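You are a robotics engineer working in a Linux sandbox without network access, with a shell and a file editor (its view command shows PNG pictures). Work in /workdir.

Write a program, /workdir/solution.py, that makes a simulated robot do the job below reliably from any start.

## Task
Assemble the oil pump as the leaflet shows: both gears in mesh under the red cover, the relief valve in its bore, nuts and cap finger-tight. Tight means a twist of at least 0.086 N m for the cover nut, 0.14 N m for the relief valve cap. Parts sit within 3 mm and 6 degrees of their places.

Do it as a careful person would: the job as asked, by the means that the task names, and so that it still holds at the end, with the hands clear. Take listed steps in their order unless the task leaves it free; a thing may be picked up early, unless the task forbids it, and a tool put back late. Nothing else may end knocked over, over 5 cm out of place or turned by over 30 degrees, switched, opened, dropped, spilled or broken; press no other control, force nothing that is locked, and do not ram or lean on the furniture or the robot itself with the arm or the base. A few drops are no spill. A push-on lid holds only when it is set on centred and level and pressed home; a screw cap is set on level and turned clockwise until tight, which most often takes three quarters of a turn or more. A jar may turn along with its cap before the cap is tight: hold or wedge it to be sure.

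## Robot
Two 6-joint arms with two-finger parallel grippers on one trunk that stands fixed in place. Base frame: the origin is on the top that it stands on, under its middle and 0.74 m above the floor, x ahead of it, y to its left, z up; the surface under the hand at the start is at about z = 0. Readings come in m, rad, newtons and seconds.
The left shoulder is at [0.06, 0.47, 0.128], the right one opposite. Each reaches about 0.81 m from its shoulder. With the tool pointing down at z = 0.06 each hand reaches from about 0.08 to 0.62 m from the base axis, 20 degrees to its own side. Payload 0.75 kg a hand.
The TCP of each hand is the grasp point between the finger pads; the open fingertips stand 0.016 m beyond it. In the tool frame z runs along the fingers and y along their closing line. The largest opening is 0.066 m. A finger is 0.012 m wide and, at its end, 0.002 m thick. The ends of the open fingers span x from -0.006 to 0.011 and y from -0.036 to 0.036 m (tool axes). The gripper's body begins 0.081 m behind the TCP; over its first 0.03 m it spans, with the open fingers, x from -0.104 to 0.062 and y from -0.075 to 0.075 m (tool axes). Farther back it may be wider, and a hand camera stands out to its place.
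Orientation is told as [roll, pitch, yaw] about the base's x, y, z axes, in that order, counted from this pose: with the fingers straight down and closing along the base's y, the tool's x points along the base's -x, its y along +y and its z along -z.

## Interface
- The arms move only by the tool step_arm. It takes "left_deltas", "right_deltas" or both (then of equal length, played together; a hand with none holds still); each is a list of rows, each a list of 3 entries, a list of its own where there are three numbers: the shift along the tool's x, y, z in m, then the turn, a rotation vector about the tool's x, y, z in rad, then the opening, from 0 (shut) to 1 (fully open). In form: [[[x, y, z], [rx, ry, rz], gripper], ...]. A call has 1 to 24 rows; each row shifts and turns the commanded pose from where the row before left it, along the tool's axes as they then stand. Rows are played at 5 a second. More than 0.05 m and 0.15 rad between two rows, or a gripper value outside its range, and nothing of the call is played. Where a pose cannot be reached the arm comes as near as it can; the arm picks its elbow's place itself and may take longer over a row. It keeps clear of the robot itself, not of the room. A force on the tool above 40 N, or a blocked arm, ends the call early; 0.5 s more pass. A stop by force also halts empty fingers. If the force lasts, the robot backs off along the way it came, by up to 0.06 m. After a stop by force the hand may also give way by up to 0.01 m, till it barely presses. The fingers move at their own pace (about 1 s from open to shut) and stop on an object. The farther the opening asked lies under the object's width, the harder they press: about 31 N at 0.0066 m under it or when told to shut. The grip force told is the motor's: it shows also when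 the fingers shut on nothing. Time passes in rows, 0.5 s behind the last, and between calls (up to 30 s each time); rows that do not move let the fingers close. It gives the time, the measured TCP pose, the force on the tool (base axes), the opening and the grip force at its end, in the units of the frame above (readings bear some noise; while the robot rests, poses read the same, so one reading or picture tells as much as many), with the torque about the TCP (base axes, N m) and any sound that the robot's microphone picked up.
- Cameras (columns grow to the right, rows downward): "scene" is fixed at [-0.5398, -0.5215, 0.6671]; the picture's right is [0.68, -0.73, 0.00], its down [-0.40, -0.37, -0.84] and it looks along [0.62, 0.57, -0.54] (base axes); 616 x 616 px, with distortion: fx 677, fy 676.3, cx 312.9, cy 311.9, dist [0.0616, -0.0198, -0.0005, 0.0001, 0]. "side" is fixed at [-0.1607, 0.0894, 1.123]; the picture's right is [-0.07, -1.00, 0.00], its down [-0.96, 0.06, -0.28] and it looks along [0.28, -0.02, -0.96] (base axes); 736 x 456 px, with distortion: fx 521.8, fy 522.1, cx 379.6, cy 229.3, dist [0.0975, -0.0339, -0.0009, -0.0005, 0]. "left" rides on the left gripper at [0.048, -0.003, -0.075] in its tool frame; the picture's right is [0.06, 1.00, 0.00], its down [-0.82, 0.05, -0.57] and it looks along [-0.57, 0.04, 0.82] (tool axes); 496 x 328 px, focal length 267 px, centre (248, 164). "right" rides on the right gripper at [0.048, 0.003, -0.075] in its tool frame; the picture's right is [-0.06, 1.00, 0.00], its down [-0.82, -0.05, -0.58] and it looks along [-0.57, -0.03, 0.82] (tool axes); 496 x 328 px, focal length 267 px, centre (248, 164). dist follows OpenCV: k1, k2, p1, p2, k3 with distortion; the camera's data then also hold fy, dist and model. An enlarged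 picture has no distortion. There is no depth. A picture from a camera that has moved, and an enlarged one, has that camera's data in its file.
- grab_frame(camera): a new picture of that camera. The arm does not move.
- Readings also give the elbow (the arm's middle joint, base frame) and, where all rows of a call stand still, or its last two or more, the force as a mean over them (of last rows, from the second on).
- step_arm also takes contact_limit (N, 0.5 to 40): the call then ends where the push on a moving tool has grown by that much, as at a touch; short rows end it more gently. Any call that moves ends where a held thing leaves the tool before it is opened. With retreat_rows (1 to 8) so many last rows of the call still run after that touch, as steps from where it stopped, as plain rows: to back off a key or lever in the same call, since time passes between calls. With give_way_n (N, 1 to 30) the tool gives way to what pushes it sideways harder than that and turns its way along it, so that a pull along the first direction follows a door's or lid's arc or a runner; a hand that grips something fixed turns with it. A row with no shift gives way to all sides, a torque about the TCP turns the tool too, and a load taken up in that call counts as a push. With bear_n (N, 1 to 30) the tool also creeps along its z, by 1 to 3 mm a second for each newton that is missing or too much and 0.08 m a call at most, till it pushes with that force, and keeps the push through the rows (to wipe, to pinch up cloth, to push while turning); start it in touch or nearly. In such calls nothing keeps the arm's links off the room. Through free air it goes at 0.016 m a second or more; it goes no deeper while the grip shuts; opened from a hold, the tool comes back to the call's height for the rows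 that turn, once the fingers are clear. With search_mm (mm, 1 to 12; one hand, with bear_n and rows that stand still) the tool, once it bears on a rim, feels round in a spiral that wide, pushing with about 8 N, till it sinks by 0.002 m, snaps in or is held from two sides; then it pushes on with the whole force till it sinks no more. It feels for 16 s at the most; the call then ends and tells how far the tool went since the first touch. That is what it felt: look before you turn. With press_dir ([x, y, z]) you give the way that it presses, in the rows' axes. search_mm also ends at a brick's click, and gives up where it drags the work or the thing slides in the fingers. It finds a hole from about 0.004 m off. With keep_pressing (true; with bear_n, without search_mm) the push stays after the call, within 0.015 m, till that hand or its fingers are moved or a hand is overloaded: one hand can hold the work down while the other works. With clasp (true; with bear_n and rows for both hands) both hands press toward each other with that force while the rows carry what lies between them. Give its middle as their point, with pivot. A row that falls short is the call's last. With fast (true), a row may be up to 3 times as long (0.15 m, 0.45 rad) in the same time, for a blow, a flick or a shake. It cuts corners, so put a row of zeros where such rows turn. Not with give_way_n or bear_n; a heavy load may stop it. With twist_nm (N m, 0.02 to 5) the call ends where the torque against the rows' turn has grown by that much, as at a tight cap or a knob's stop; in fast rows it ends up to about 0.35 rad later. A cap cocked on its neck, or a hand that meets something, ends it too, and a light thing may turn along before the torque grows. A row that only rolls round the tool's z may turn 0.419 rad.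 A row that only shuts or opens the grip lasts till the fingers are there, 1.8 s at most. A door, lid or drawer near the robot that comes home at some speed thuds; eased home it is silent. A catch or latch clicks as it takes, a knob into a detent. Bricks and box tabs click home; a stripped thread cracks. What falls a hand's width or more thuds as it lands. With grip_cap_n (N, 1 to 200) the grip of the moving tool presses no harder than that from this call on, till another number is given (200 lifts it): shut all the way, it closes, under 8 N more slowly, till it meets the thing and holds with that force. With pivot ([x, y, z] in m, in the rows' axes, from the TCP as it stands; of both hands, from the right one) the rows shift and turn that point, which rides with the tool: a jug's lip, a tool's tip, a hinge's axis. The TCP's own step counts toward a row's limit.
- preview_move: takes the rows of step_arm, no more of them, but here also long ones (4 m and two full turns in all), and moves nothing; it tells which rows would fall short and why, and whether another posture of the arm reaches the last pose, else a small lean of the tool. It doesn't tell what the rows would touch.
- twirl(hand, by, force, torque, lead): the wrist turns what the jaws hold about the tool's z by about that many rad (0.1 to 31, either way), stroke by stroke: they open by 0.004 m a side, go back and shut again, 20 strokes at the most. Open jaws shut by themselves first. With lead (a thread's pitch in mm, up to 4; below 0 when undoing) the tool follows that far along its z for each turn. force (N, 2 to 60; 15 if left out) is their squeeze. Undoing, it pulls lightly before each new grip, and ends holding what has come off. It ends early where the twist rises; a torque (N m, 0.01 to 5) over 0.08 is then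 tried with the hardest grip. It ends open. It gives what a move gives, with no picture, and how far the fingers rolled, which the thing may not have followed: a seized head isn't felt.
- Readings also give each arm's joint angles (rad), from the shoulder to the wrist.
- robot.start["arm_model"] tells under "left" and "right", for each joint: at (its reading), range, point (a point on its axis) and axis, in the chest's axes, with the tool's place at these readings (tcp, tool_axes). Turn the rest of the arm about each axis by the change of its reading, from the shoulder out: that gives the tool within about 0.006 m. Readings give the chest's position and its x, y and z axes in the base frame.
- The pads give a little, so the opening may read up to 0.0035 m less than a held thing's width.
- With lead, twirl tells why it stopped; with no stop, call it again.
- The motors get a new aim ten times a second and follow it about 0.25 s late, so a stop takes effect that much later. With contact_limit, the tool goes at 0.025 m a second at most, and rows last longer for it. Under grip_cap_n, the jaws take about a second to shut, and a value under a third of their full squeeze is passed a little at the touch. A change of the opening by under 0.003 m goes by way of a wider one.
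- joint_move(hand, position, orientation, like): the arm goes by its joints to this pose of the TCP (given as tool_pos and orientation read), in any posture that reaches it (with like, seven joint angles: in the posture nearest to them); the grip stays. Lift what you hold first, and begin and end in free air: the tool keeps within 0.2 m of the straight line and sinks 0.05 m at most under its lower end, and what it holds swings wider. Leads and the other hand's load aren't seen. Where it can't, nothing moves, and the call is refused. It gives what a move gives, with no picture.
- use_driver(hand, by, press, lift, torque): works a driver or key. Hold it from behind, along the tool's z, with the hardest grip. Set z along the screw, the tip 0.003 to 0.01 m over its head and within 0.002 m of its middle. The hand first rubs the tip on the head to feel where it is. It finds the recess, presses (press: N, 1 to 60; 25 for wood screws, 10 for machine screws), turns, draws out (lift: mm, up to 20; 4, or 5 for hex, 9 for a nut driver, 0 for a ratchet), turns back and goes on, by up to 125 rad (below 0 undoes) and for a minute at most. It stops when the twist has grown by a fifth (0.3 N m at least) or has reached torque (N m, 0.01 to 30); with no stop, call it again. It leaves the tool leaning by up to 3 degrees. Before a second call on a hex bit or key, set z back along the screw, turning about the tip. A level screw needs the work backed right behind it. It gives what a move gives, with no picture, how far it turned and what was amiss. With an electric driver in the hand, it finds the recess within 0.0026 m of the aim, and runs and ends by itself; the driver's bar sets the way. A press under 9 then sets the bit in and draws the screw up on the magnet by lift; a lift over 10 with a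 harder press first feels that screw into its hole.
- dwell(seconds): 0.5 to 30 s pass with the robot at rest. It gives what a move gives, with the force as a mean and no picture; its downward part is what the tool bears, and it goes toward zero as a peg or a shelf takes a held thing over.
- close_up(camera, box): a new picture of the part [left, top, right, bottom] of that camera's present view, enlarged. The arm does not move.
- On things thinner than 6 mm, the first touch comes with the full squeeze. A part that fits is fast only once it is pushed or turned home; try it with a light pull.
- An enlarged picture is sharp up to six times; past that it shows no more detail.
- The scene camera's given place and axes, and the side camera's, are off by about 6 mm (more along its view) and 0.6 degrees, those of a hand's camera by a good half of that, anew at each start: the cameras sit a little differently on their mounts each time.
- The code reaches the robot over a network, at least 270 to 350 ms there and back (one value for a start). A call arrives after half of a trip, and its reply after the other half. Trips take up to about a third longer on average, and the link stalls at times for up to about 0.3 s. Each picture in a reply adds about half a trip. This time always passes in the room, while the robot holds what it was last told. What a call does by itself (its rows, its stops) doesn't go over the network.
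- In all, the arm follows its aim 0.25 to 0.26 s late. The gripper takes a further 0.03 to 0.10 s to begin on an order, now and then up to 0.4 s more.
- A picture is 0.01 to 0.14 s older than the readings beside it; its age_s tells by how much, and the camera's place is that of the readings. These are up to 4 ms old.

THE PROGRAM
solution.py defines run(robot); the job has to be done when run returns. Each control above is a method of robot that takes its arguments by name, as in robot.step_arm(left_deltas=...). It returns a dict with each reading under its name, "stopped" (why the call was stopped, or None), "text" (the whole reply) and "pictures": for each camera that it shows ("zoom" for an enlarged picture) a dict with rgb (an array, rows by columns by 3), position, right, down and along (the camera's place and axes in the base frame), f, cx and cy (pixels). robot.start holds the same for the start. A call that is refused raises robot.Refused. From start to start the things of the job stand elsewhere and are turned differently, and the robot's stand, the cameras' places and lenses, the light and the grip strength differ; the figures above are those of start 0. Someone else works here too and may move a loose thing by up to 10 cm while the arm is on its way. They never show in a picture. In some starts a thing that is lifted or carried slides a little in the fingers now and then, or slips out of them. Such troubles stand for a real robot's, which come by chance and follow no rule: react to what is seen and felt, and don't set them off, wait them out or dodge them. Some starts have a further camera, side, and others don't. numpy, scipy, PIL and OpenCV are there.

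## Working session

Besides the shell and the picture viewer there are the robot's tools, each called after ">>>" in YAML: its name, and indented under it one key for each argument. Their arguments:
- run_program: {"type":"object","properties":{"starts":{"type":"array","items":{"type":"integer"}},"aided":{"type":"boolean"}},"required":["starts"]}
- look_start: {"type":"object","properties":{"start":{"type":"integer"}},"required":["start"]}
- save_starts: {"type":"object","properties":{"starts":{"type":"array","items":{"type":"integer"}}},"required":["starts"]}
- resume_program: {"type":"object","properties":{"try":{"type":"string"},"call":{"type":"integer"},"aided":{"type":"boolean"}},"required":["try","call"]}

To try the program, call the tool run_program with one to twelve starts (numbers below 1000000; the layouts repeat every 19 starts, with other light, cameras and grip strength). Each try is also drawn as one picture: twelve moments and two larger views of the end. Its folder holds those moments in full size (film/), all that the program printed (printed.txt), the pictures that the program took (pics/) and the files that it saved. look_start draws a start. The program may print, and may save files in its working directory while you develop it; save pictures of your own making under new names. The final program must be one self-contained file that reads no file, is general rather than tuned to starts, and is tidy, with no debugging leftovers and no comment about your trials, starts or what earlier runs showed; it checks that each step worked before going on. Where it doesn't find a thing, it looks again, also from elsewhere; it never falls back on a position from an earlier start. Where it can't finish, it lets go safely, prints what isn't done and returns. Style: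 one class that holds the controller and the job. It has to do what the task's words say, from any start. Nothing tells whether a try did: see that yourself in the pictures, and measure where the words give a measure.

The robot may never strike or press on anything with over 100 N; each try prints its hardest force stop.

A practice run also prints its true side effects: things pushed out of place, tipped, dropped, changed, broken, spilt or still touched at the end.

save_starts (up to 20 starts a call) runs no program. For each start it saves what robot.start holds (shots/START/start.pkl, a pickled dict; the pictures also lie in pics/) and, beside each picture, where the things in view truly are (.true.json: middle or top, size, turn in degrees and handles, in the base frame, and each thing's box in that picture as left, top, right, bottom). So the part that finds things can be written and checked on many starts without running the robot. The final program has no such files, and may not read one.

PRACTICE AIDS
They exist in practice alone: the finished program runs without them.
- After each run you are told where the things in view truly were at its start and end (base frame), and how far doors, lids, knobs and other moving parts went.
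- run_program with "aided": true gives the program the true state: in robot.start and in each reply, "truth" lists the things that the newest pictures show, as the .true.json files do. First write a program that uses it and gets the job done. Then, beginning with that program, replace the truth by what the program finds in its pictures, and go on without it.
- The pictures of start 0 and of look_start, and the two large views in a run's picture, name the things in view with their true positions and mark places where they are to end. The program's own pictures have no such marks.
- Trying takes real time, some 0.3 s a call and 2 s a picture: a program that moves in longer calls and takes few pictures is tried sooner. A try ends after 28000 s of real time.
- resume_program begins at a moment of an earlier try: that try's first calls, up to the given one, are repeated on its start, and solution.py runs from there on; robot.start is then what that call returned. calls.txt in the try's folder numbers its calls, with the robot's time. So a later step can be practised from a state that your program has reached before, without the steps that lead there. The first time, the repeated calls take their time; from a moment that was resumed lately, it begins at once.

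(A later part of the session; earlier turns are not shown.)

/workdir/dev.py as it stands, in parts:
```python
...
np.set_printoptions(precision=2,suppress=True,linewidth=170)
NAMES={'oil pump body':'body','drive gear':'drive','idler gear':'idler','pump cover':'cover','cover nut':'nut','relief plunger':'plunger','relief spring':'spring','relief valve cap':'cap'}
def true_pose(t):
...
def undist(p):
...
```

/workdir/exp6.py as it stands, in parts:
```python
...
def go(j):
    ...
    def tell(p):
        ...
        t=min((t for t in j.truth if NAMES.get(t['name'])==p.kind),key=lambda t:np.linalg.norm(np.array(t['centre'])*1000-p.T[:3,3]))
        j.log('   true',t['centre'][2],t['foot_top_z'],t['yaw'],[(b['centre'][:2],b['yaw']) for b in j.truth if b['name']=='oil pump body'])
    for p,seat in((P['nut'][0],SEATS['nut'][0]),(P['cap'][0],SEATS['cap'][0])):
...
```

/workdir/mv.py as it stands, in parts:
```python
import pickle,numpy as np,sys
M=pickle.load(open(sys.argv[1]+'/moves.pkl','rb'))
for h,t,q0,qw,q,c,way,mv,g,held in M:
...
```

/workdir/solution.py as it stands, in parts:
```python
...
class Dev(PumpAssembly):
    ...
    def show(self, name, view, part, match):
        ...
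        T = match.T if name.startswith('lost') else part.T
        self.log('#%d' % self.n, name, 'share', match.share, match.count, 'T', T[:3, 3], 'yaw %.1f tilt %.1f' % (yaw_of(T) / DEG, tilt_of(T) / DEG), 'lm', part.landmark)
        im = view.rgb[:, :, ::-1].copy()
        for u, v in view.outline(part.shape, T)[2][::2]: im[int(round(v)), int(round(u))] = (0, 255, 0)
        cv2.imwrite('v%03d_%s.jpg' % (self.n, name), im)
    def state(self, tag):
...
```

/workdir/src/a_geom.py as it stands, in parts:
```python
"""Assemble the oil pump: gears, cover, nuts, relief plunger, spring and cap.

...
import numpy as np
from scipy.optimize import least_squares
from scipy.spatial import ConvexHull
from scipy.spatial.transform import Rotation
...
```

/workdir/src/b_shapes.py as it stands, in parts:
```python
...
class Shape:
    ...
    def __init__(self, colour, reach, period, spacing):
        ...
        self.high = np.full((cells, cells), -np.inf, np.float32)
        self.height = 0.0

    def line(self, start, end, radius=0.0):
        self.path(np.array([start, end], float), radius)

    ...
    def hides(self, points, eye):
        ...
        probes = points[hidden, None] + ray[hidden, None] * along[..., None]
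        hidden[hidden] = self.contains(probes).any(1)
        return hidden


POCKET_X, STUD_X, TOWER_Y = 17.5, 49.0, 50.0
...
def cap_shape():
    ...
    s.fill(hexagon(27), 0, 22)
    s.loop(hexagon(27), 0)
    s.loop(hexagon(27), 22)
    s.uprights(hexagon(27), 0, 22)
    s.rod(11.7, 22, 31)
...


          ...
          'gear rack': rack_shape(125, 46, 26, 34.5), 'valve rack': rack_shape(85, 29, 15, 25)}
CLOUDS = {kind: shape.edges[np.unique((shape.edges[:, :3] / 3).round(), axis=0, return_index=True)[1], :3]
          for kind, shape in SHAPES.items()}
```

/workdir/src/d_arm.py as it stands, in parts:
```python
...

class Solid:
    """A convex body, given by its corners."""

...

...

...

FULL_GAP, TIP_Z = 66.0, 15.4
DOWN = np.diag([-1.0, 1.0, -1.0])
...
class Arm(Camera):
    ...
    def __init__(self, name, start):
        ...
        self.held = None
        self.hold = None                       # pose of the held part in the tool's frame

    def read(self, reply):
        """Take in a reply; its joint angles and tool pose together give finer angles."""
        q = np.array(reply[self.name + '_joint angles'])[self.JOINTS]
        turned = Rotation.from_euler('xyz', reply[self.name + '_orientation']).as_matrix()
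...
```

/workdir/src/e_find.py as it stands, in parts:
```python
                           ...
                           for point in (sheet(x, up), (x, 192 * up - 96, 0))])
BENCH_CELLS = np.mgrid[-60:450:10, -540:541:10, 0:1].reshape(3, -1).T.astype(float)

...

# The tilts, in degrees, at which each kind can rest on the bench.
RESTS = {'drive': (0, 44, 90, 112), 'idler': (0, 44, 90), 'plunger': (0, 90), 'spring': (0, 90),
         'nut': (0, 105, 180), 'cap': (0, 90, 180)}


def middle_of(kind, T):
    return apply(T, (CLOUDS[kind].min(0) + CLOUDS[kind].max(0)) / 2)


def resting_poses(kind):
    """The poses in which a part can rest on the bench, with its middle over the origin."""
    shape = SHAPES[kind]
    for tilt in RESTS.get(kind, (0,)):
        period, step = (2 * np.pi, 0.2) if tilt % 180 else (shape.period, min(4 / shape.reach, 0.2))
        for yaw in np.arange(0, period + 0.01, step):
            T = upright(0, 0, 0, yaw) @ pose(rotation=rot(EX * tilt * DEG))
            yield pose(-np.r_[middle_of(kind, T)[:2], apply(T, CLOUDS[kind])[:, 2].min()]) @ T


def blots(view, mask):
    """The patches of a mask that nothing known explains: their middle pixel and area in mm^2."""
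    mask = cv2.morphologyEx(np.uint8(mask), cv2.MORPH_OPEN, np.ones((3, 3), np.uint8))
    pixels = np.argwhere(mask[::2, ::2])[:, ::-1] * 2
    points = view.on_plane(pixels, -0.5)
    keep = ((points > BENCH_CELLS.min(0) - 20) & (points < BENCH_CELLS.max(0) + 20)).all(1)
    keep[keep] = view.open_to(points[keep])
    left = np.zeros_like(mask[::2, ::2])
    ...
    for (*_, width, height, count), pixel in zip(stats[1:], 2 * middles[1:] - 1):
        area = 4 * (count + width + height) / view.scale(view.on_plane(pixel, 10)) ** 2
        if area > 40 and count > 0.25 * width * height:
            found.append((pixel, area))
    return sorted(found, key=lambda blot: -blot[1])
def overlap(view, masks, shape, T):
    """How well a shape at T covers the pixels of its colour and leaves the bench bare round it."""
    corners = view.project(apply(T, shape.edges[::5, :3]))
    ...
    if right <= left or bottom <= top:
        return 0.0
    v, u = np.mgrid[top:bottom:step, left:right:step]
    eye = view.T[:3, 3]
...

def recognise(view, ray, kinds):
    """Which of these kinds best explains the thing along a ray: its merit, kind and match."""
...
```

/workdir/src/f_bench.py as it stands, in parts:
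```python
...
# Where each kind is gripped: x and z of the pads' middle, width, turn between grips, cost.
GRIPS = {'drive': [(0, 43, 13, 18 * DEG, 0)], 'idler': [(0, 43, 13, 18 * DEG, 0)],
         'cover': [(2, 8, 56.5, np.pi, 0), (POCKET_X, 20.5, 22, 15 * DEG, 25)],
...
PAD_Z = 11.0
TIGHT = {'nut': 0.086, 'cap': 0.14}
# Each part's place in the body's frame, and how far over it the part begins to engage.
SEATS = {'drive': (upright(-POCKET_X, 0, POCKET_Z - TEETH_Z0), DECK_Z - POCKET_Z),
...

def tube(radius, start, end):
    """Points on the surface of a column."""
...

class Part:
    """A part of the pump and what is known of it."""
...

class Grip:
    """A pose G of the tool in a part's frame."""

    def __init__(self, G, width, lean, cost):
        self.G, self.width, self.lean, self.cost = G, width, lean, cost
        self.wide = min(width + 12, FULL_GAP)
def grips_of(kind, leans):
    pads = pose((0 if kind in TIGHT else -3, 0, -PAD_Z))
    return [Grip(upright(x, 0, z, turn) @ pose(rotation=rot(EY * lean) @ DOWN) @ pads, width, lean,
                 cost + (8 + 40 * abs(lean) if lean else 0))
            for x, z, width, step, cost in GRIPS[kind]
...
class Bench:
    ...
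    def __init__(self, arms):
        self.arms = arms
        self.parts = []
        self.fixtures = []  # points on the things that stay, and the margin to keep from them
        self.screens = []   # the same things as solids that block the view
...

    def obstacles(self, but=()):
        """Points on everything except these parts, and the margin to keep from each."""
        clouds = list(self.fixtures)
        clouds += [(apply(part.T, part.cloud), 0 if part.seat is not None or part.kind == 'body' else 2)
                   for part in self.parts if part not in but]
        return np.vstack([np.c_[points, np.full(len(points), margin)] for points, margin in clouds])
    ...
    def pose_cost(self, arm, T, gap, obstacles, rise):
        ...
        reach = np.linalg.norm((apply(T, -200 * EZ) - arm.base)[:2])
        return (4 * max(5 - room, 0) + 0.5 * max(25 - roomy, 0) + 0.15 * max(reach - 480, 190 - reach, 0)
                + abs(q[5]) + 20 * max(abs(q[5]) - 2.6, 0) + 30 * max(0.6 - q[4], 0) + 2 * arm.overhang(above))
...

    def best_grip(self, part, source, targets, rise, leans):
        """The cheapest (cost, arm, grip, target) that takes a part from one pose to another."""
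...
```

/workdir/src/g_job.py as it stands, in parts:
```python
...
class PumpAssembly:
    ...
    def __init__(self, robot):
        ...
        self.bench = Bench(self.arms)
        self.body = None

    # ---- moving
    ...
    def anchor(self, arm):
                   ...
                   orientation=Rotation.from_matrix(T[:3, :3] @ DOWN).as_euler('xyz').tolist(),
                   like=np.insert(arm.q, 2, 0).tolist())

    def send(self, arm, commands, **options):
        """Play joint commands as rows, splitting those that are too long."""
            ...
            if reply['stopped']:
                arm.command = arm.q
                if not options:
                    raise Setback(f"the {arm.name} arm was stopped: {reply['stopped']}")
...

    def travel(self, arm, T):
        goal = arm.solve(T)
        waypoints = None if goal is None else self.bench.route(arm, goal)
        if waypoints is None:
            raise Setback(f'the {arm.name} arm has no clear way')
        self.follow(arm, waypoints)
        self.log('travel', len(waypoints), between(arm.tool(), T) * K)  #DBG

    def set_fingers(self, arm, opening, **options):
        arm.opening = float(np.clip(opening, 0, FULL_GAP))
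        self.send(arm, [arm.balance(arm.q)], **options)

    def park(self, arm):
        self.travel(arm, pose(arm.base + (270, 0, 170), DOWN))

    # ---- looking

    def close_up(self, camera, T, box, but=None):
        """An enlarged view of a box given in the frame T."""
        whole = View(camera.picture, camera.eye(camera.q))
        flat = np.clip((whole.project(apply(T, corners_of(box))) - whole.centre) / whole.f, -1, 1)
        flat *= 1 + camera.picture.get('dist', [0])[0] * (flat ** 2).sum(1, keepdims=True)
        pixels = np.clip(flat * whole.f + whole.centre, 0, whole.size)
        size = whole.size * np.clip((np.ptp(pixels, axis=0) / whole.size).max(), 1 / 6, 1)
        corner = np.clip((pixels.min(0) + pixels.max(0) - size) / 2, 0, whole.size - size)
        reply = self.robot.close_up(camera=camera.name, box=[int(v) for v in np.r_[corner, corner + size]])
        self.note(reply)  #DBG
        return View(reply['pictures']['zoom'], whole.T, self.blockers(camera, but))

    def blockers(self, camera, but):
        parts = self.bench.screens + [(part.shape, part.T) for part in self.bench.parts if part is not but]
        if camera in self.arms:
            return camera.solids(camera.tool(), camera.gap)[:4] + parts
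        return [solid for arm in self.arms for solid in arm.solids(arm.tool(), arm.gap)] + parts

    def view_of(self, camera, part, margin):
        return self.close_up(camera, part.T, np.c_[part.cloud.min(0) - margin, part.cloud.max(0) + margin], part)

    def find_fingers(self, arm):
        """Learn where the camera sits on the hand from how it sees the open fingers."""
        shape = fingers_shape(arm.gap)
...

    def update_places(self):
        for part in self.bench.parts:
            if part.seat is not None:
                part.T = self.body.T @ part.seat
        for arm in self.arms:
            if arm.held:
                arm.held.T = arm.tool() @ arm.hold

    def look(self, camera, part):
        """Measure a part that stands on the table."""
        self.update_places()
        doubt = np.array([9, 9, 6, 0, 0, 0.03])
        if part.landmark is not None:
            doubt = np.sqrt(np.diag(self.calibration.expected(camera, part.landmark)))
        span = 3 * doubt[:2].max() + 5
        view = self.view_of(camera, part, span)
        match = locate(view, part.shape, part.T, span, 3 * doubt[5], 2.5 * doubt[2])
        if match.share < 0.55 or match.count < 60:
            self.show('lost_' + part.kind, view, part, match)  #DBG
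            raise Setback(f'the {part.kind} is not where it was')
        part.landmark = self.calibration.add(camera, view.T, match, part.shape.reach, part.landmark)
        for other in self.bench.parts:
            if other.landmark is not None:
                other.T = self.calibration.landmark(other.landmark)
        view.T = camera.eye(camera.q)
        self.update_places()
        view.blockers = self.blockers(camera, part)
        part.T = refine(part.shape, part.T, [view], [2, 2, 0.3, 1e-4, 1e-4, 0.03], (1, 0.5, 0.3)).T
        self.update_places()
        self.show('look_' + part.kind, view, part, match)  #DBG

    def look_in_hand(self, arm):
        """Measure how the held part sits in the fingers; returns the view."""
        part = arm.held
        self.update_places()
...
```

View /workdir/tmp/a.jpg

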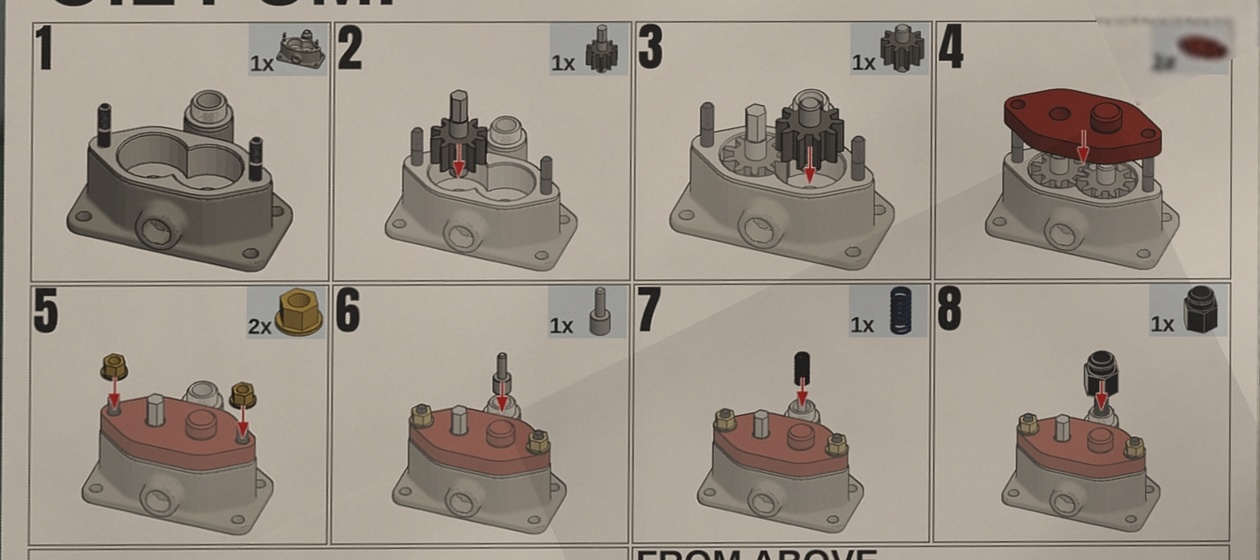

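```bash
cd /workdir && cat > tmp/e.py <<'E'
import sys; sys.path.insert(0,'/workdir')
from ed import sub
sub('b_shapes.py','''
CLOUDS = {kind: shape.edges[np.unique((shape.edges[:, :3] / 3).round(), axis=0, return_index=True)[1], :3]
          for kind, shape in SHAPES.items()}''','''
# The tilts, in degrees, at which each kind can rest on the bench.
RESTS = {'drive': (0, 44, 90, 112), 'idler': (0, 44, 90), 'plunger': (0, 90), 'spring': (0, 90),
         'nut': (0, 105, 180), 'cap': (0, 90, 180)}


class Part:
    """A thing on the bench and what is known of it."""

    def __init__(self, kind):
        self.kind, self.shape = kind, copy.copy(SHAPES[kind])
        points = self.shape.edges[:, :3]
        self.cloud = points[np.unique((points / 3).round(), axis=0, return_index=True)[1]]
        self.box = np.c_[points.min(0), points.max(0)]
        self.solid = Solid(corners_of(self.box))
        self.T = None         # its pose, while that is known
        self.landmark = None  # its index in the calibration, while it stands on the bench
        self.seat = None      # its pose in the body's frame, once it is in

    def middle(self, T):
        return apply(T, self.box.mean(1))

    def resting(self, tilt, yaw):
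        """Its pose at rest on the bench, with its middle over the origin."""
        T = upright(0, 0, 0, yaw) @ pose(rotation=rot(EX * tilt * DEG))
        return pose(-np.r_[self.middle(T)[:2], apply(T, self.cloud)[:, 2].min() * bool(tilt)]) @ T''',
'''        self.height = 0.0

''','''        self.height = 0.0
        self.riders = ()          # the shapes fitted to it, with their poses

''','''        hidden[hidden] = self.contains(probes).any(1)
''','''        hidden[hidden] = self.contains(probes).any(1)
        for rider, T in self.riders:
            hidden |= rider.hides(apply(inv(T), points), apply(inv(T), eye))
''','''    s.loop(hexagon(27), 0)
''','''    s.loop(hexagon(27), 0)
    s.loop(ring(11.3), 0)
''')
d=open('/workdir/src/d_arm.py').read(); a=d.index('class Solid'); b=d.index('FULL_GAP, TIP_Z')
g=open('/workdir/src/a_geom.py').read(); open('/workdir/src/a_geom.py','w').write(g+d[a:b]); open('/workdir/src/d_arm.py','w').write(d[:a]+d[b:])
s=open('/workdir/src/e_find.py').read()
s=s[:s.index('# The tilts, in degrees')]+s[s.index('def blots'):s.index('def recognise')]+'''def recognise(view, ray, parts):
    """The part that best explains the thing along a ray, and its match; None if none does."""
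    masks, pixel = colour_masks(view), view.project(view.T[:3, 3] + 100 * ray)
    best = -np.inf, None, None
    for part, tilt in [(part, tilt) for part in parts for tilt in RESTS.get(part.kind, [0])]:
        shape, tries = part.shape, []
        period = 2 * np.pi if tilt % 180 else shape.period
        for yaw in np.arange(0, period + 0.01, min(4 / shape.reach, 0.17)):
            T = part.resting(tilt, yaw)
            height = part.middle(T)[2]
            guess = upright(*view.on_plane(pixel, height)[:2]) @ T
            score, shift = view.slide(shape, guess, 6 + shape.reach / 2, 0.4 + shape.reach / 60)
            tries.append((score, upright(*view.on_plane(pixel + shift, height)[:2]) @ T))
        for score, T in sorted(tries, key=lambda t: -t[0])[:2]:
            match = locate(view, shape, T, 3, 0) if score > 0.17 else Match(T)
            if match.share > 0.6 and abs(tilt_of(match.T) - tilt * DEG) < 0.25:
                fill, area = overlap(view, masks, shape, match.T)
                merit = 2 * score + match.share + fill
                rank = merit + 0.5 * np.log(match.share * match.count) + np.log(area + 1) - tilt / 1000
                match.parts = score, match.share, fill, merit  #DBG
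                if merit > 1.8 and rank > best[0]:
                    best = rank, part, match
    return best[1:]


'''
open('/workdir/src/e_find.py','w').write(s)
sub('e_find.py','''    """How well a shape at T covers the pixels of its colour and leaves the bench bare round it."""''',
'''    """How well a shape at T covers pixels of its colour, with none round it, and how many."""''',
'''        return 0.0
    v, u''','''        return 0.0, 0.0
    v, u''','''        return 0.0
    return filled[seen & inside].mean() - masks[shape.colour][v, u][rim].mean()''','''        return 0.0, 0.0
    return filled[seen & inside].mean() - filled[rim].mean(), filled[seen & inside].sum() * step ** 2''',
'''their middle pixel and area in mm^2''','''their middles and sizes in pixels''',
'''        area = 4 * (count + width + height) / view.scale(view.on_plane(pixel, 10)) ** 2
        if area > 40 and count > 0.25 * width * height:
''','''        area = 4 * (count + width + height)
        if area > 40 * view.scale(view.on_plane(pixel, 10)) ** 2 and count > 0.22 * width * height:
''')
s=open('/workdir/src/f_bench.py').read()
s=s[:s.index('class Part')]+s[s.index('class Grip'):s.index('    def best_grip')]+'''    def cheapest(self, part, arms, grips, source, targets, rise):
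        """The best (cost, arm, grip, target) for taking a part from a pose, or from the hand."""
        obstacles, costs = self.obstacles([part]), {}

        def cost(arm, T, gap, height):
            key = arm.name, gap, (T * (20, 20, 20, 1) + 0.123).round().astype(int).tobytes()
            if key not in costs:
                costs[key] = self.pose_cost(arm, T, gap, obstacles, height) if T[2, 2] < -0.4 else np.inf
            return costs[key]

        best = np.inf, None, None, None
        for grip, arm in itertools.product(sorted(grips, key=lambda grip: grip.cost), arms):
            taking = grip.cost
            if source is not None and taking < best[0]:
                T = source @ grip.G
                taking += cost(arm, T, grip.wide, 30) if abs(T[2, 1]) < 0.2 else np.inf
            for target in targets if taking < best[0] else ():
                total = taking + cost(arm, target @ grip.G, grip.width + 6, rise)
                if total < best[0]:
                    best = total, arm, grip, target
        return best

    def free_spots(self, part, tilt):
        """Poses for setting a part down in the open, handy for its own side and for the body's."""
        low = self.obstacles([part])
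        spots = np.mgrid[80:241:20, -300:301:20].reshape(2, -1).T
        room = cKDTree(low[low[:, 2] < 120, :2]).query(spots)[0] - np.ptp(part.box, axis=1)[:3 if tilt else 2].max() / 2
        cost = np.where(room < 14, np.inf, 0.03 * np.linalg.norm(spots - part.T[:2, 3], axis=1) - np.minimum(room, 50))
        for T in (part.T, self.body.T):
            base = min((arm.base[:2] for arm in self.arms), key=lambda base: np.linalg.norm(base - T[:2, 3]))
            reach = np.linalg.norm(spots - base, axis=1)
            cost += np.maximum(np.abs(reach - 360) - 80, 0) ** 2 / 200
        chosen = []
        while len(chosen) < 4 and cost.min() < np.inf:
            chosen.append(spots[cost.argmin()])
            cost[np.linalg.norm(spots - chosen[-1], axis=1) < 45] = np.inf
        return [upright(*spot) @ part.resting(tilt, yaw) for spot in chosen for yaw in np.arange(12) * 30 * DEG]


'''
open('/workdir/src/f_bench.py','w').write(s)
sub('a_geom.py','from scipy.optimize import least_squares\n','','import ConvexHull','import ConvexHull, cKDTree')
sub('f_bench.py','''        self.parts = []
''','''        self.parts = [Part(kind) for kind in [*SHAPES, 'nut']]
        self.body = self.parts[0]
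''','''    def obstacles(self, but=()):''','''    def known(self, but=()):
        return [part for part in self.parts if part.T is not None and part not in but]

    def obstacles(self, but=()):''','''0 if part.seat is not None or part.kind == 'body' else 2)
                   for part in self.parts if part not in but]''','''0 if part.seat is not None or part is self.body else 2)
                   for part in self.known(but)]''',
'''        return (4 * max(5 - room, 0)''','''        facing = 0 if self.body.T is None or apart(T, self.body.T) > 70 else (inv(T) @ self.body.T)[0, 3]
        return (0.1 * facing + 5 + 4 * max(5 - room, 0)''',
'''    def __init__(self, G, width, lean, cost):
        self.G, self.width, self.lean, self.cost = G, width, lean, cost''','''    def __init__(self, G, width, cost=0.0):
        self.G, self.width, self.cost = G, width, cost''','@ pads, width, lean,','@ pads, width,',
'rot(EY * lean)','rot(EY * lean * DEG)','(8 + 40 * abs(lean) if lean else 0)','(8 + 0.7 * abs(lean) if lean else 0)',
"'drive': [(0, 43, 13, 18 * DEG, 0)], 'idler': [(0, 43, 13, 18 * DEG, 0)]","'drive': [(0, 43, 13, 15 * DEG, 0)], 'idler': [(0, 43, 13, 18 * DEG, 0)]",
"TIGHT = {'nut': 0.086, 'cap': 0.14}","""# Each thread's pitch, the length over which it runs down, and the twist that counts as tight.
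THREADS = {'nut': (1.2, 7.2, 0.086), 'cap': (1.5, 6.0, 0.14)}""",'kind in TIGHT','kind in THREADS')
s=open('/workdir/src/f_bench.py').read()
s=s[:s.index("# Each part's place")]+'''# The leaflet's steps: the part, its seat in the body's frame, how far over that it begins to engage.
STEPS = [('drive', upright(-POCKET_X, 0, POCKET_Z - TEETH_Z0), 22),
         ('idler', upright(POCKET_X, 0, POCKET_Z - TEETH_Z0), 22),
         ('cover', upright(0, 0, DECK_Z), 34),
         ('nut', upright(STUD_X, 0, DECK_Z + COVER_Z), 15),
         ('nut', upright(-STUD_X, 0, DECK_Z + COVER_Z), 15),
         ('plunger', upright(0, TOWER_Y, 34), 24),
         ('spring', upright(0, TOWER_Y, 48), 22),
         ('cap', upright(0, TOWER_Y, 48), 29)]


'''+s[s.index('def tube'):]
open('/workdir/src/f_bench.py','w').write(s)
sub('d_arm.py','''        self.hold = None                       # pose of the held part in the tool's frame
''','''        self.hold = None                       # pose of the held part in the tool's frame
        self.width = 0.0                       # width of the held part between the pads
        self.adrift = True                     # whether the command is not known exactly
        self.parked = False
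''')
s=open('/workdir/src/g_job.py').read()
head=s[:s.index('    def travel(self')]
close_up=s[s.index('    def close_up(self'):s.index('    def blockers(self')]
fingers=s[s.index('    def find_fingers(self'):s.index('    def update_places(self')]
open('/workdir/src/g_job.py','w').write(head+'''    def travel(self, arm, T):
        """Take the tool to T by a clear route, once the other arm is out of the way."""
        for other in self.arms:
            if other is not arm:
                self.park(other)
        self.go(arm, T)

    def go(self, arm, T):
        if arm.adrift:
            self.anchor(arm)
        goal = arm.solve(T)
        waypoints = None if goal is None else self.bench.route(arm, goal)
        if waypoints is None:
            raise Setback(f'the {arm.name} arm has no clear way')
        arm.parked = False
        self.follow(arm, waypoints)
        self.log('travel', arm.name, len(waypoints), T[:3, 3], between(arm.tool(), T) * K)  #DBG

    def hover(self, arm, T, height):
        """Travel to a pose over T."""
        q = self.bench.lifted(arm, T, height)
        if q is None:
            raise Setback(f'a pose is out of the reach of the {arm.name} arm')
        self.travel(arm, arm.tool(q))

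    def park(self, arm):
        if not arm.parked:
            self.go(arm, pose(arm.base + (270, 0, 170), DOWN))
            arm.parked = True

    def lower(self, arm, T, step=5.0):
        """Go down to T step by step; returns by how much something held the tool up."""
        trim = copy.deepcopy(arm.trim)
        left = (arm.tool() - T)[2, 3]
        while left > 0.8:
            drop = min(step, left)
            self.glide(arm, raised(T, left - drop))
            gone = left - (arm.tool() - T)[2, 3]
            left -= gone
            self.log('lower', between(arm.tool(), T) * K, self.reply[arm.name + '_ft_force'])  #DBG
            if gone < 0.3 * drop:
                arm.trim = trim
                break
        return left

    def set_fingers(self, arm, opening):
        arm.opening = min(opening, FULL_GAP)
        self.send(arm, [arm.balance(arm.q)])

    # ---- looking

'''+close_up+'''    def blockers(self, camera, but=None):
        """What may hide things from a camera, other than this part and those fitted to it."""
        parts = [(part.shape, part.T) for part in self.bench.known([but] + self.fitted)]
        hands = [solid for arm in self.arms for solid in arm.solids(arm.tool(), arm.gap)[:4 if arm is camera else None]]
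        return hands + self.bench.screens + parts

    def view_of(self, camera, part, margin):
        self.update_places()
        return self.close_up(camera, part.T, part.box + (-margin, margin), part)

'''+fingers+'''    def update_places(self):
        for part in self.bench.parts:
            if part.seat is not None:
                part.T = None if self.body.T is None else self.body.T @ part.seat
        for arm in self.arms:
            if arm.held:
                arm.held.T = arm.tool() @ arm.hold

    def take_in(self, camera, part, view, match):
        """Place a part by its match; one that stands upright also calibrates the camera."""
        if tilt_of(match.T) > 0.3:
            ray = part.middle(match.T) - view.T[:3, 3]
            afloat = apply(match.T, part.cloud)[:, 2].min()
            part.T, part.landmark = pose(-ray * afloat / ray[2]) @ match.T, None
            return
        size = 2 if 'rack' in part.kind else part.shape.reach
        part.landmark = self.calibration.add(camera, view.T, match, size, part.landmark)
        for other in self.bench.parts:
            if other.landmark is not None:
                other.T = self.calibration.landmark(other.landmark)
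        self.update_places()
        view.T, view.blockers = camera.eye(camera.q), self.blockers(camera, part)
        part.T = refine(part.shape, part.T, [view], [2, 2, 0.3, 1e-4, 1e-4, 0.03], (1, 0.5, 0.3)).T
        self.update_places()

    def spot(self, camera, part):
        """Measure a part that rests on the bench; tells whether it was seen."""
        doubt = np.array([9, 9, 6, 0, 0, 0.03])
        if part.landmark is not None:
            doubt = np.sqrt(np.diag(self.calibration.expected(camera, part.landmark)))
        span = 3 * doubt[:2].max() + 8
        view = self.view_of(camera, part, span)
        turn = 0.55 if part.shape.reach < 30 else 3 * doubt[5] + 0.05
        match = locate(view, part.shape, part.T, span, turn, 2.5 * doubt[2])
        seen = match.share > 0.58 and match.count > 60 and abs(tilt_of(match.T) - tilt_of(part.T)) < 0.25
        if seen:
            self.take_in(camera, part, view, match)
        self.show(('look_' if seen else 'lost_') + part.kind, view, part, match)  #DBG
        return seen

    def look(self, arm, part):
        """Measure a part from close by, and search for it if it is no longer there."""
        if not self.spot(arm, part):
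            self.search(part, arm)
            raise Setback(f'the {part.kind} was not where it had been')

    def look_in_hand(self, arm):
        """Measure how the held part sits in the fingers."""
        part = arm.held
        if arm.gap < arm.width - 4:
            raise Setback(f'the {part.kind} has left the fingers')
        view = self.view_of(arm, part, 12)
        local = view.moved(inv(arm.tool()))
        _, shift = local.slide(part.shape, arm.hold, 6, 0.5)
        guess = pose(local.T[:3, :2] @ shift / local.scale(arm.hold[:3, 3])) @ arm.hold
        match = refine(part.shape, guess, [local], [2, 0.5, 0.7, 0.02, 0.1, 0.05], (2, 1.2, 0.6, 0.4, 0.3), arm.hold)
        self.log('hold change', between(arm.hold, match.T) * K, 'gap', arm.gap)  #DBG
        arm.hold = match.T
        self.update_places()
        self.show('held_' + part.kind, view, part, match)  #DBG

    def look_on_body(self, arm, part):
        """Measure the height and the turn of a part that sits on the body; tells whether it is there."""
        view = self.view_of(arm, part, 10)
        turns = np.arange(0, min(part.shape.period, np.pi / 3) + 0.01, 0.15)
        turned = [part.T @ upright(0, 0, 0, turn) for turn in turns - turns.mean()]
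        guess = max(turned, key=lambda T: view.slide(part.shape, T, 3, 0.5)[0])
        match = refine(part.shape, guess, [view], [0.3, 0.3, 3, 0.02, 0.02, 0.2], (2, 1.2, 0.6, 0.4, 0.3))
        found = inv(self.body.T) @ match.T
        self.log('on body', between(part.seat, found) * K)  #DBG
        self.show('onbody_' + part.kind, view, part, match)  #DBG
        if match.share < 0.55 or apart(found, part.seat) > 3 or tilt_of(found) > 0.12:
            return False
        part.seat, part.T = upright(*part.seat[:2, 3], found[2, 3], yaw_of(found)), match.T
        return True

    # ---- searching

    def scan(self, camera, box):
        """Look over a piece of the bench and take in the parts whose places are not known."""
        view = self.close_up(camera, np.eye(4), box)
        masks = colour_masks(view)
        for colour in ('red', 'brass', 'blue', 'grey'):
            for pixel, area in blots(view, masks[colour])[:12]:
                place = view.on_plane(pixel, 10)
                size = area / view.scale(place) ** 2
                suspects = {part.kind: part for part in self.bench.parts
                            if part.T is None and part.seat is None and part.shape.colour == colour
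                            and 0.12 < size / np.prod(np.sort(np.ptp(part.box, axis=1))[1:]) < 1.8}
                if not suspects or not view.open_to(view.on_plane([pixel], -0.5))[0]:
                    continue
                reach = max(part.shape.reach for part in suspects.values()) + 35
                zoom = self.close_up(camera, pose(place), ((-reach, reach), (-reach, reach), (0,)))
                part, match = recognise(zoom, view.rays(pixel), suspects.values())
                if part and all(apart(match.T, twin.T) > 18 for twin in self.bench.known() if twin.kind == part.kind):
                    self.take_in(camera, part, zoom, match)
                    self.show('found_' + part.kind, zoom, part, match)  #DBG
                    self.log('found by', camera.name, np.array(match.parts))  #DBG
                    view.T, view.blockers = camera.eye(camera.q), self.blockers(camera)

    def scan_from_afar(self, wanted):
        """Scan the bench through the fixed cameras, piece by piece, till the wanted parts are found."""
        for camera, y in itertools.product(self.watchers, (0, 325, -325)):
            if any(part.T is None for part in wanted):
                self.scan(camera, ((-50, 420), (y - 215, y + 215), (0,)))

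    def look_out(self, arm, T):
        """From a high pose, calibrate the arm on the parts that are known and scan for the others."""
        arm.opening = arm.opening if arm.held else FULL_GAP
        self.travel(arm, T)
        marks = [part for part in self.bench.known() if part.landmark is not None and 'rack' not in part.kind]
        for part in sorted(marks, key=lambda part: -part.shape.reach):
            view = View(arm.picture, arm.eye(arm.q), self.blockers(arm, part))
            if view.open_to(apply(part.T, part.cloud)).mean() > 0.8 and view.scale(part.T[:3, 3]) > 0.6:
                self.spot(arm, part)
        if len(self.bench.known()) < len(self.bench.parts):
            self.scan(arm, WHOLE_VIEW)

    def search(self, part, arm=None):
        """Find a part anew: as the cameras stand, then from lookouts, nearest to its last place first."""
        weights = np.ones(len(BENCH_CELLS))
        if part.T is not None:
            weights += 20 * (np.linalg.norm(BENCH_CELLS[:, :2] - part.T[:2, 3], axis=1) < 130)
        self.log('SEARCH', part.kind)  #DBG
        part.T = part.landmark = part.seat = None
        self.update_places()
        if arm:
            self.scan(arm, WHOLE_VIEW)
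        self.scan_from_afar([part])
        lookouts = self.bench.lookouts() if part.T is None else []
        for _ in range(10):
            if part.T is not None:
                return
            arm, T, cells = max(lookouts, key=lambda lookout: weights[lookout[2]].sum() / (1 + bool(lookout[0].held)))
            weights[cells] *= 0.1
            self.look_out(arm, T)
            self.scan_from_afar([part])
        raise Setback(f'the {part.kind} cannot be found')

    def survey(self):
        """Find the leaflet and the parts, and calibrate both arms on them."""
        leaflets = [find_leaflet(self.close_up(camera, np.eye(4), WHOLE_VIEW)) for camera in self.watchers]
        leaflet = max(leaflets, key=lambda match: match.share)
        if leaflet.share > 0.3:
            self.bench.add_fixture(apply(leaflet.T, LEAFLET_POINTS), 18)
        for arm in self.arms:
            self.find_fingers(arm)
            self.park(arm)
        self.scan_from_afar(self.bench.parts)
        lookouts = self.bench.lookouts()
        for arm in self.arms:
            own = [lookout for lookout in lookouts if lookout[0] is arm]
            for _ in range(2):
                weights = np.ones(len(BENCH_CELLS))
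                for part in self.bench.known():
                    reach = part.shape.reach * ('rack' not in part.kind) + 25
                    weights += 30 * (np.linalg.norm(BENCH_CELLS[:, :2] - part.T[:2, 3], axis=1) < reach)
                _, T, _ = max(own, key=lambda lookout: weights[lookout[2]].sum())
                self.look_out(arm, T)
                own = [lookout for lookout in own if lookout[1][:3, 0] @ T[:3, 0] < 0.1]

    # ---- handling

    def pick(self, arm, part, grip):
        arm.opening = FULL_GAP
        clear = apply(part.T, part.cloud)[:, 2].max() + TIP_Z - (part.T @ grip.G)[2, 3]
        self.hover(arm, part.T @ grip.G, clear + 45)
        self.look(arm, part)
        arm.opening = grip.wide
        for _ in range(3):
            self.settle(arm, raised(part.T @ grip.G, clear + 5), 1.5)
            self.look(arm, part)
            if apart(arm.tool(), part.T @ grip.G) < 3:
                break
        self.settle(arm, part.T @ grip.G, 0.8)
        self.set_fingers(arm, 0)
        self.log('gap', arm.gap, 'force', self.reply[arm.name + '_grasp_force'])  #DBG
        arm.held, arm.hold, arm.width, part.landmark = part, inv(arm.tool()) @ part.T, grip.width, None
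        if not -3.5 < arm.gap - grip.width < 1:
            self.let_go(arm)
            raise Setback(f'the fingers did not close well on the {part.kind}')
        self.look_in_hand(arm)
        self.glide(arm, raised(arm.tool(), 25))
        self.look_in_hand(arm)

    def let_go(self, arm):
        """Open the fingers a little and rise clear."""
        self.update_places()
        arm.held = None
        self.set_fingers(arm, max(arm.gap, arm.width) + 7)
        self.glide(arm, raised(arm.tool(), 35))

    def put_down(self, arm):
        """Set the held part down on a free spot, as nearly upright as the grip allows."""
        part, grips = arm.held, [Grip(inv(arm.hold), arm.width)]
        for tilt in RESTS.get(part.kind, [0]):
            target = self.bench.cheapest(part, [arm], grips, None, self.bench.free_spots(part, tilt), 35)[3]
            if target is not None:
                break
        else:
            raise Setback(f'there is no room to set the {part.kind} down')
        self.log('PUT DOWN', part.kind, tilt, target[:3, 3])  #DBG
        self.hover(arm, target @ inv(arm.hold), 15)
        self.look_in_hand(arm)
        self.lower(arm, raised(target, -2) @ inv(arm.hold), 4)
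        self.let_go(arm)
        self.set_fingers(arm, FULL_GAP)
        self.look(arm, part)

    def insert(self, arm, seat, engage):
        """Hold the part true over its seat and lower it; returns how far short it stopped."""
        self.hover(arm, self.body.T @ seat @ inv(arm.hold), engage + 27)
        for attempt in range(4):
            self.look_in_hand(arm)
            self.look(arm, self.body)
            T = self.body.T @ seat @ inv(arm.hold)
            if attempt and apart(arm.tool(), T) < 3:
                break
            self.settle(arm, raised(T, engage + (5 if apart(arm.tool(), T) < 8 else 27)), 1.5)
        self.settle(arm, raised(T, engage + 2), 0.7)
        return self.lower(arm, raised(T, -1), 3 if arm.held.kind in THREADS else 5) - 1

    # ---- the leaflet's steps

    def seats_for(self, kind, seat):
        """The turns of a seat that are as good as each other; the idler's teeth meet the drive's gaps."""
        first, step = 0, 360 if kind == 'cover' else 15
        if kind == 'idler':
            first, step = 18 - yaw_of(self.fitted[0].seat) / DEG, 36
        return [self.body.T @ seat @ upright(0, 0, 0, (first + turn) * DEG) for turn in range(0, 360, step)]

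    def choose_grip(self, part, seats, rise):
        """An arm and a grip that take the part to its seat, or else to a better place on the bench."""
        slight, steep = (0, 15, -15), (0, 25, -25, 37, -37, 48, -48)
        lying = tilt_of(part.T) > 0.3
        options = [] if lying else [(seats, rise, slight)]
        options += [(self.bench.free_spots(part, tilt), 35, steep if lying else slight + (30, -30))
                    for tilt in RESTS.get(part.kind, [0]) if tilt * DEG < tilt_of(part.T) + 0.2]
        for targets, height, leans in options:
            cost, arm, grip, _ = self.bench.cheapest(part, self.arms, grips_of(part.kind, leans), part.T, targets, height)
            self.log('PLAN', part.kind, cost, arm and arm.name, grip and grip.cost, targets is seats)  #DBG
            if arm:
                return arm, grip
        raise Setback(f'no hand can take the {part.kind}')

    def place(self, part, seat, engage):
        """One try at getting a part onto its seat; tells whether it is there."""
        for thing in (self.body, part):
            if thing.T is None:
                self.search(thing)
        arm = next((arm for arm in self.arms if arm.held), None)
        if arm is None:
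            arm, grip = self.choose_grip(part, self.seats_for(part.kind, seat), engage + 27)
            self.pick(arm, part, grip)
        seats = self.seats_for(part.kind, seat) if arm.hold[2, 2] < -0.9 else []
        target = self.bench.cheapest(part, [arm], [Grip(inv(arm.hold), arm.width)], None, seats, engage + 20)[3]
        if target is None:
            self.put_down(arm)
            return False
        seat = inv(self.body.T) @ target
        rest = THREADS[part.kind][1] if part.kind in THREADS else 0
        short = self.insert(arm, seat, engage) - rest
        self.log('SHORT', part.kind, short)  #DBG
        if short > (2.5 if rest else 6):
            self.glide(arm, raised(arm.tool(), engage + 10 - short - rest))
            raise Setback(f'the {part.kind} did not go in')
        part.seat = raised(seat, rest)
        self.let_go(arm)
        self.set_fingers(arm, FULL_GAP)
        self.look(arm, self.body)
        if not self.look_on_body(arm, part) or (part.seat - seat)[2, 3] > rest + 2.5:
            part.seat = None
            raise Setback(f'the {part.kind} is not on its seat')
        return True

    def sweep(self, part):
        """The arm, the first tool pose and the angle of the best stroke for turning a part."""
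        obstacles, grip = self.bench.obstacles([part]), grips_of(part.kind, [0])[0]
        poses = [upright(*part.T[:3, 3], -k * 15 * DEG) @ grip.G for k in range(24)]
        best = np.inf, None, None, None
        for arm in self.arms:
            costs = [self.bench.pose_cost(arm, T, 1.16 * grip.width + 4, obstacles, 30) for T in poses]
            rolls = [arm.solve(T)[5] if cost < np.inf else 0 for T, cost in zip(poses, costs)]
            for first, flats in itertools.product(range(24), range(1, 5)):
                span = np.arange(first - 2, first + 4 * flats + 3) % 24
                cost = np.take(costs, span).mean() + 60 / flats
                if cost < best[0] and np.abs(np.diff(np.take(rolls, span))).max() < 1:
                    best = cost, arm, poses[first], flats * np.pi / 3
        if best[1] is None:
            raise Setback(f'no hand can turn the {part.kind}')
        self.log('SWEEP', best[0], best[1].name, best[3] / DEG)  #DBG
        return best[1:]

    def roll(self, arm, angle, rows, **options):
        """Turn the hand clockwise about its own axis; returns the twist that resists it."""
        way = -np.sign(arm.chain(arm.q)[2][5, 2]) * np.eye(6)[5]
        self.send(arm, [arm.command + way * angle * (k + 1) / rows for k in range(rows)], **options)
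        return arm.torque[2]

    def screw(self, part, seat):
        """Run a nut or the cap down stroke by stroke; tells whether it is down and tight."""
        pitch, _, tight = THREADS[part.kind]
        arm, first, stroke = self.sweep(part)
        grips = grips_of(part.kind, [0])
        arm.width = grips[0].width
        loose = arm.opening = 1.16 * arm.width + 4
        self.hover(arm, first, 25)
        self.look(arm, self.body)
        for count in range(int(50 / stroke) + 3):
            if not self.look_on_body(arm, part):
                raise Setback(f'the {part.kind} is not on its thread')
            grip = max(grips, key=lambda grip: (part.T @ grip.G)[:3, 0] @ first[:3, 0])
            height = seat[2, 3] + max(self.to_turn, 0) / (2 * np.pi) * pitch
            T = upright(*part.T[:2, 3], self.body.T[2, 3] + height + 0.5, yaw_of(part.T)) @ grip.G
            if not count:
                self.settle(arm, raised(T, 12), 1.5)
            self.settle(arm, T, 0.8)
            self.set_fingers(arm, 0)
            self.log('regrip', arm.gap, between(arm.tool(), T) * K)  #DBG
            if not -3.5 < arm.gap - arm.width < 1:
                raise Setback(f'the fingers did not close well on the {part.kind}')
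            self.send(arm, [arm.command + np.eye(6)[1] * (0.008 if count else 0.022)])
            swift = np.clip(self.to_turn - 2.0, 0, stroke)
            twist = self.roll(arm, swift, int(swift / 0.32) + 1, twist_nm=0.2) if swift else 0
            self.log('swift', swift, 'to turn', self.to_turn - swift, 'twist', twist, self.reply['stopped'], between(arm.tool(), T)[:3])  #DBG
            turned = swift
            while turned < stroke - 0.01 and twist < tight + 0.12:
                turned += stroke / round(stroke / 0.13)
                twist = self.roll(arm, stroke / round(stroke / 0.13), 2)
                self.log('inch', self.to_turn - turned, 'twist', twist, 'lag', (arm.command - arm.q)[5], 'gap', arm.gap)  #DBG
            self.to_turn -= turned
            if twist >= tight + 0.12:
                break
            self.set_fingers(arm, loose)
            self.roll(arm, -turned, 1)
            part.seat = raised(part.seat @ upright(0, 0, 0, -turned), -turned / (2 * np.pi) * pitch)
        self.let_go(arm)
        self.set_fingers(arm, FULL_GAP)
        self.look(arm, self.body)
        part.seat = seat
        return self.look_on_body(arm, part) and (part.seat - seat)[2, 3] < 1.5 and twist >= tight + 0.12

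    def recover(self):
        """After a setback, bring the hands clear and give up the place of a part that has fallen."""
        for arm in self.arms:
            if arm.held and arm.gap < arm.width - 4:
                part, arm.held = arm.held, None
                self.glide(arm, raised(arm.tool(), 35))
                self.set_fingers(arm, FULL_GAP)
                self.search(part, arm)
            elif not arm.held and arm.opening < FULL_GAP:
                self.let_go(arm)
                self.set_fingers(arm, FULL_GAP)

    def persist(self, action, *arguments):
        """Repeat an action till it tells of success, recovering from setbacks."""
        trouble = None
        for _ in range(8):
            try:
                if trouble:
                    self.recover()
                trouble = None
                if action(*arguments):
                    return
            except Setback as setback:
                trouble = setback
                self.log('SETBACK', setback)  #DBG
        raise trouble or Setback('it did not work after several tries')

    def assemble(self):
        self.survey()
        self.state('surveyed')  #DBG
        for kind, seat, engage in STEPS:
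            part = next(part for part in self.bench.parts if part.kind == kind and part not in self.fitted)
            self.persist(self.place, part, seat, engage)
            if kind in THREADS:
                self.to_turn = 2 * np.pi * THREADS[kind][1] / THREADS[kind][0]
                self.persist(self.screw, part, seat)
            self.fitted.append(part)
            self.body.shape.riders += ((part.shape, part.seat),)
            self.state('DONE ' + kind)  #DBG


''')
sub('g_job.py','''        self.body = None
''','''        self.body = self.bench.body
        self.fitted = []
        self.to_turn = 0.0  # the angle that the thread in work is expected to run yet
''','''like=np.insert(arm.q, 2, 0).tolist())
''','''like=np.insert(arm.q, 2, 0).tolist())
        arm.adrift = False
''','''                arm.command = arm.q
''','''                arm.command, arm.adrift = arm.q, True
''','''        flat = np.clip((whole.project(apply(T, corners_of(box))) - whole.centre) / whole.f, -1, 1)
''','''        flat = np.clip((whole.project(apply(T, corners_of(box))) - whole.centre) / whole.f, -1, 1) if box is not WHOLE_VIEW else np.array([[-1.0, -1], [1, 1]])
''')
sub('e_find.py','BENCH_CELLS = ','WHOLE_VIEW = None\nBENCH_CELLS = ')
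E
python3 tmp/e.py
cat > dbg.py <<'E'
import pickle, time, traceback
np.set_printoptions(precision=2, suppress=True, linewidth=200)
K = np.array([1, 1, 1, 57.3, 57.3, 57.3])
NAMES={'oil pump body':'body','drive gear':'drive','idler gear':'idler','pump cover':'cover','cover nut':'nut','relief plunger':'plunger','relief spring':'spring','relief valve cap':'cap'}
def true_pose(t):
    k=NAMES[t['name']]; c=np.array(t['centre'])*1000
    T=upright(c[0],c[1],t['foot_top_z'][0]*1000,t['yaw']*DEG)
    if k=='body': T=T@pose((0,-11.5,0))
    return T
class Dev(PumpAssembly):
    def __init__(self, robot):
        self.reply = robot.start; self.moves = []; self.n = 0; self.t0 = time.time(); self.lf = open('log.txt', 'w'); self.last = set(); self.calls = 0
        super().__init__(robot)
    def order(self, *a, **k):
        self.calls += 1
        return super().order(*a, **k)
    def log(self, *a):
        print('%d:%.0f/%.0f' % (self.calls, self.reply['time_s'], time.time() - self.t0), *[round(float(x), 3) if isinstance(x, (float, np.floating)) else x for x in a], file=self.lf, flush=True)
    def note(self, reply):
        self.calls += 1
        for t in reply.get('truth') or ():
            key = t['name'], tuple(t['centre']), t.get('yaw'), t.get('tilt')
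            if key not in self.last and t['name'] in NAMES:
                self.last.add(key); self.log('    TRUE', NAMES[t['name']], true_pose(t)[:3, 3], t['yaw'], t['tilt'])
    def show(self, name, view, part, match):
        self.n += 1
        T = match.T if name.startswith(('lost', 'onbody')) else part.T
        self.log('#%d' % self.n, name, 'share', match.share, match.count, 'T', T[:3, 3], 'yaw %.1f tilt %.1f' % (yaw_of(T) / DEG, tilt_of(T) / DEG), 'lm', part.landmark)
        im = view.rgb[:, :, ::-1].copy()
        for u, v in view.outline(part.shape, T)[2][::2]: im[int(round(v)), int(round(u))] = (0, 255, 0)
        cv2.imwrite('v%03d_%s.jpg' % (self.n, name.replace(' ', '')), im)
    def state(self, tag):
        self.log('STATE', tag, 'cpu', time.process_time())
        for a in self.arms: self.log(a.name, a.errors[:6] * K, a.errors[6:] / DEG, a.trim[1] * 1e3, a.trim[-1] * 1e3)
        pickle.dump(self.moves, open('moves.pkl', 'wb'))
E
cat > exp9.py <<'E'
def run(robot):
    j=Dev(robot)
    try:
        j.assemble()
        for a in j.arms: j.park(a)
        print('finished')
    except Exception as e: print(repr(e)); j.log(traceback.format_exc())
    j.state('end')
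E
sh mk.sh exp9.py
cat > t10.py <<'E'
from fake import *
exec(open('dbg.py').read())
os.makedirs('tmp/w'+sys.argv[1],exist_ok=True); os.chdir('tmp/w'+sys.argv[1])
for s in S[int(sys.argv[1])::2]:
    r=Fake(s)
    p=undist(r.start['pictures']['side']); L=apply(find_leaflet(View(p,camera_pose(p))).T,LEAFLET_POINTS)
    for i in range(min(len(r.shots),4)):
        j=Dev(r); j.bench.add_fixture(L,25)
        sh=r.use(i); [a.read(sh['reply']) for a in j.arms]; cam=[c for c in j.arms+j.watchers if c.name==sh['name']][0]; t0=time.time(); r.n=0
        if i<2: j.watchers=[cam]; j.scan_from_afar(j.bench.parts)
        else: j.scan(cam,None)
        out=[];ds=[0]
        for p in j.bench.known():
            if 'rack' in p.kind: continue
            t=min((t for t in r.truth if NAMES[t['name']]==p.kind),key=lambda t:np.linalg.norm(np.array(t['centre'][:2])*1000-p.middle(p.T)[:2])); d=np.linalg.norm(np.array(t['centre'][:2])*1000-p.middle(p.T)[:2]); ds.append(d)
            if d>25 or abs(tilt_of(p.T)/DEG-t['tilt'])>10 or (p.kind in('body','cover') and abs(wrap(yaw_of(p.T)-t['yaw']*DEG))>.2): out.append((p.kind,round(d),round(tilt_of(p.T)/DEG)))
        print(s,sh['name'],r.n,round(time.time()-t0),'err',round(max(ds)),'missing',[p.kind for p in j.bench.parts if p.T is None] if i<2 else len(j.bench.known()),'WRONG %s'%out if out else '',flush=True)
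E
export OMP_NUM_THREADS=1 OPENBLAS_NUM_THREADS=1; (timeout 570 python3 t10.py 0 > tmp/o0 2>&1 &  timeout 570 python3 t10.py 1 > tmp/o1 2>&1; wait); cat tmp/o0 tmp/o1 | sed "s/'//g"
```

```text
2003 side 14 14 err 7 missing [] 
2003 scene 16 19 err 6 missing [nut, spring, valve rack] 
2003 left 8 9 err 22 missing 6 
2003 right 10 10 err 9 missing 4 
500000 side 21 19 err 183 missing [] WRONG [(drive, 183, 0), (idler, 171, 91)]
500000 scene 12 14 err 184 missing [] WRONG [(drive, 184, 0), (idler, 171, 91)]
500000 right 11 10 err 26 missing 6 WRONG [(cap, 26, 0)]
500000 left 10 13 err 177 missing 4 WRONG [(idler, 177, 91)]
100000 side 18 13 err 7 missing [valve rack] 
100000 scene 23 22 err 5 missing [idler, nut] 
100000 right 7 6 err 9 missing 6 
100000 left 8 9 err 17 missing 4 
818 side 12 12 err 9 missing [] 
818 scene 12 12 err 9 missing [] 
818 left 6 10 err 20 missing 3 
818 right 10 6 err 18 missing 6 
999999 side 23 24 err 191 missing [drive, cap, valve rack] WRONG [(idler, 191, 91), (nut, 7, 178)]
999999 scene 16 14 err 201 missing [cover] WRONG [(drive, 192, 0), (idler, 201, 91)]
999999 left 6 7 err 24 missing 4 
999999 right 12 7 err 5 missing 5 
12345 side 17 15 err 9 missing [cover] 
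12345 scene 12 12 err 10 missing [] 
12345 left 5 6 err 15 missing 3 
12345 right 9 9 err 3 missing 6 
333333 side 14 13 err 4 missing [] 
333333 scene 13 17 err 3 missing [nut, spring, valve rack] 
333333 right 6 8 err 20 missing 3 
333333 left 7 9 err 7 missing 3 
54321 side 15 14 err 5 missing [spring, valve rack] 
54321 scene 16 16 err 5 missing [drive, idler] 
54321 right 11 14 err 24 missing 6 
54321 left 10 9 err 2 missing 3 
250001 side 14 13 err 6 missing [] 
250001 scene 13 14 err 15 missing [] 
250001 right 14 13 err 241 missing 7 WRONG [(body, 31, 0), (cap, 241, 88)]
250001 left 12 13 err 11 missing 4 
17 side 16 13 err 8 missing [] 
17 scene 18 24 err 11 missing [drive, idler] 
17 left 6 8 err 5 missing 4 
17 right 9 9 err 14 missing 6 
7777 side 22 17 err 7 missing [] 
7777 scene 19 17 err 17 missing [cover, plunger] 
7777 right 11 9 err 11 missing 7 
7777 left 7 8 err 11 missing 3 
4242 side 12 12 err 10 missing [] 
4242 scene 16 17 err 13 missing [cover, nut, valve rack] 
4242 right 8 12 err 14 missing 3 
4242 left 8 11 err 22 missing 5 
```

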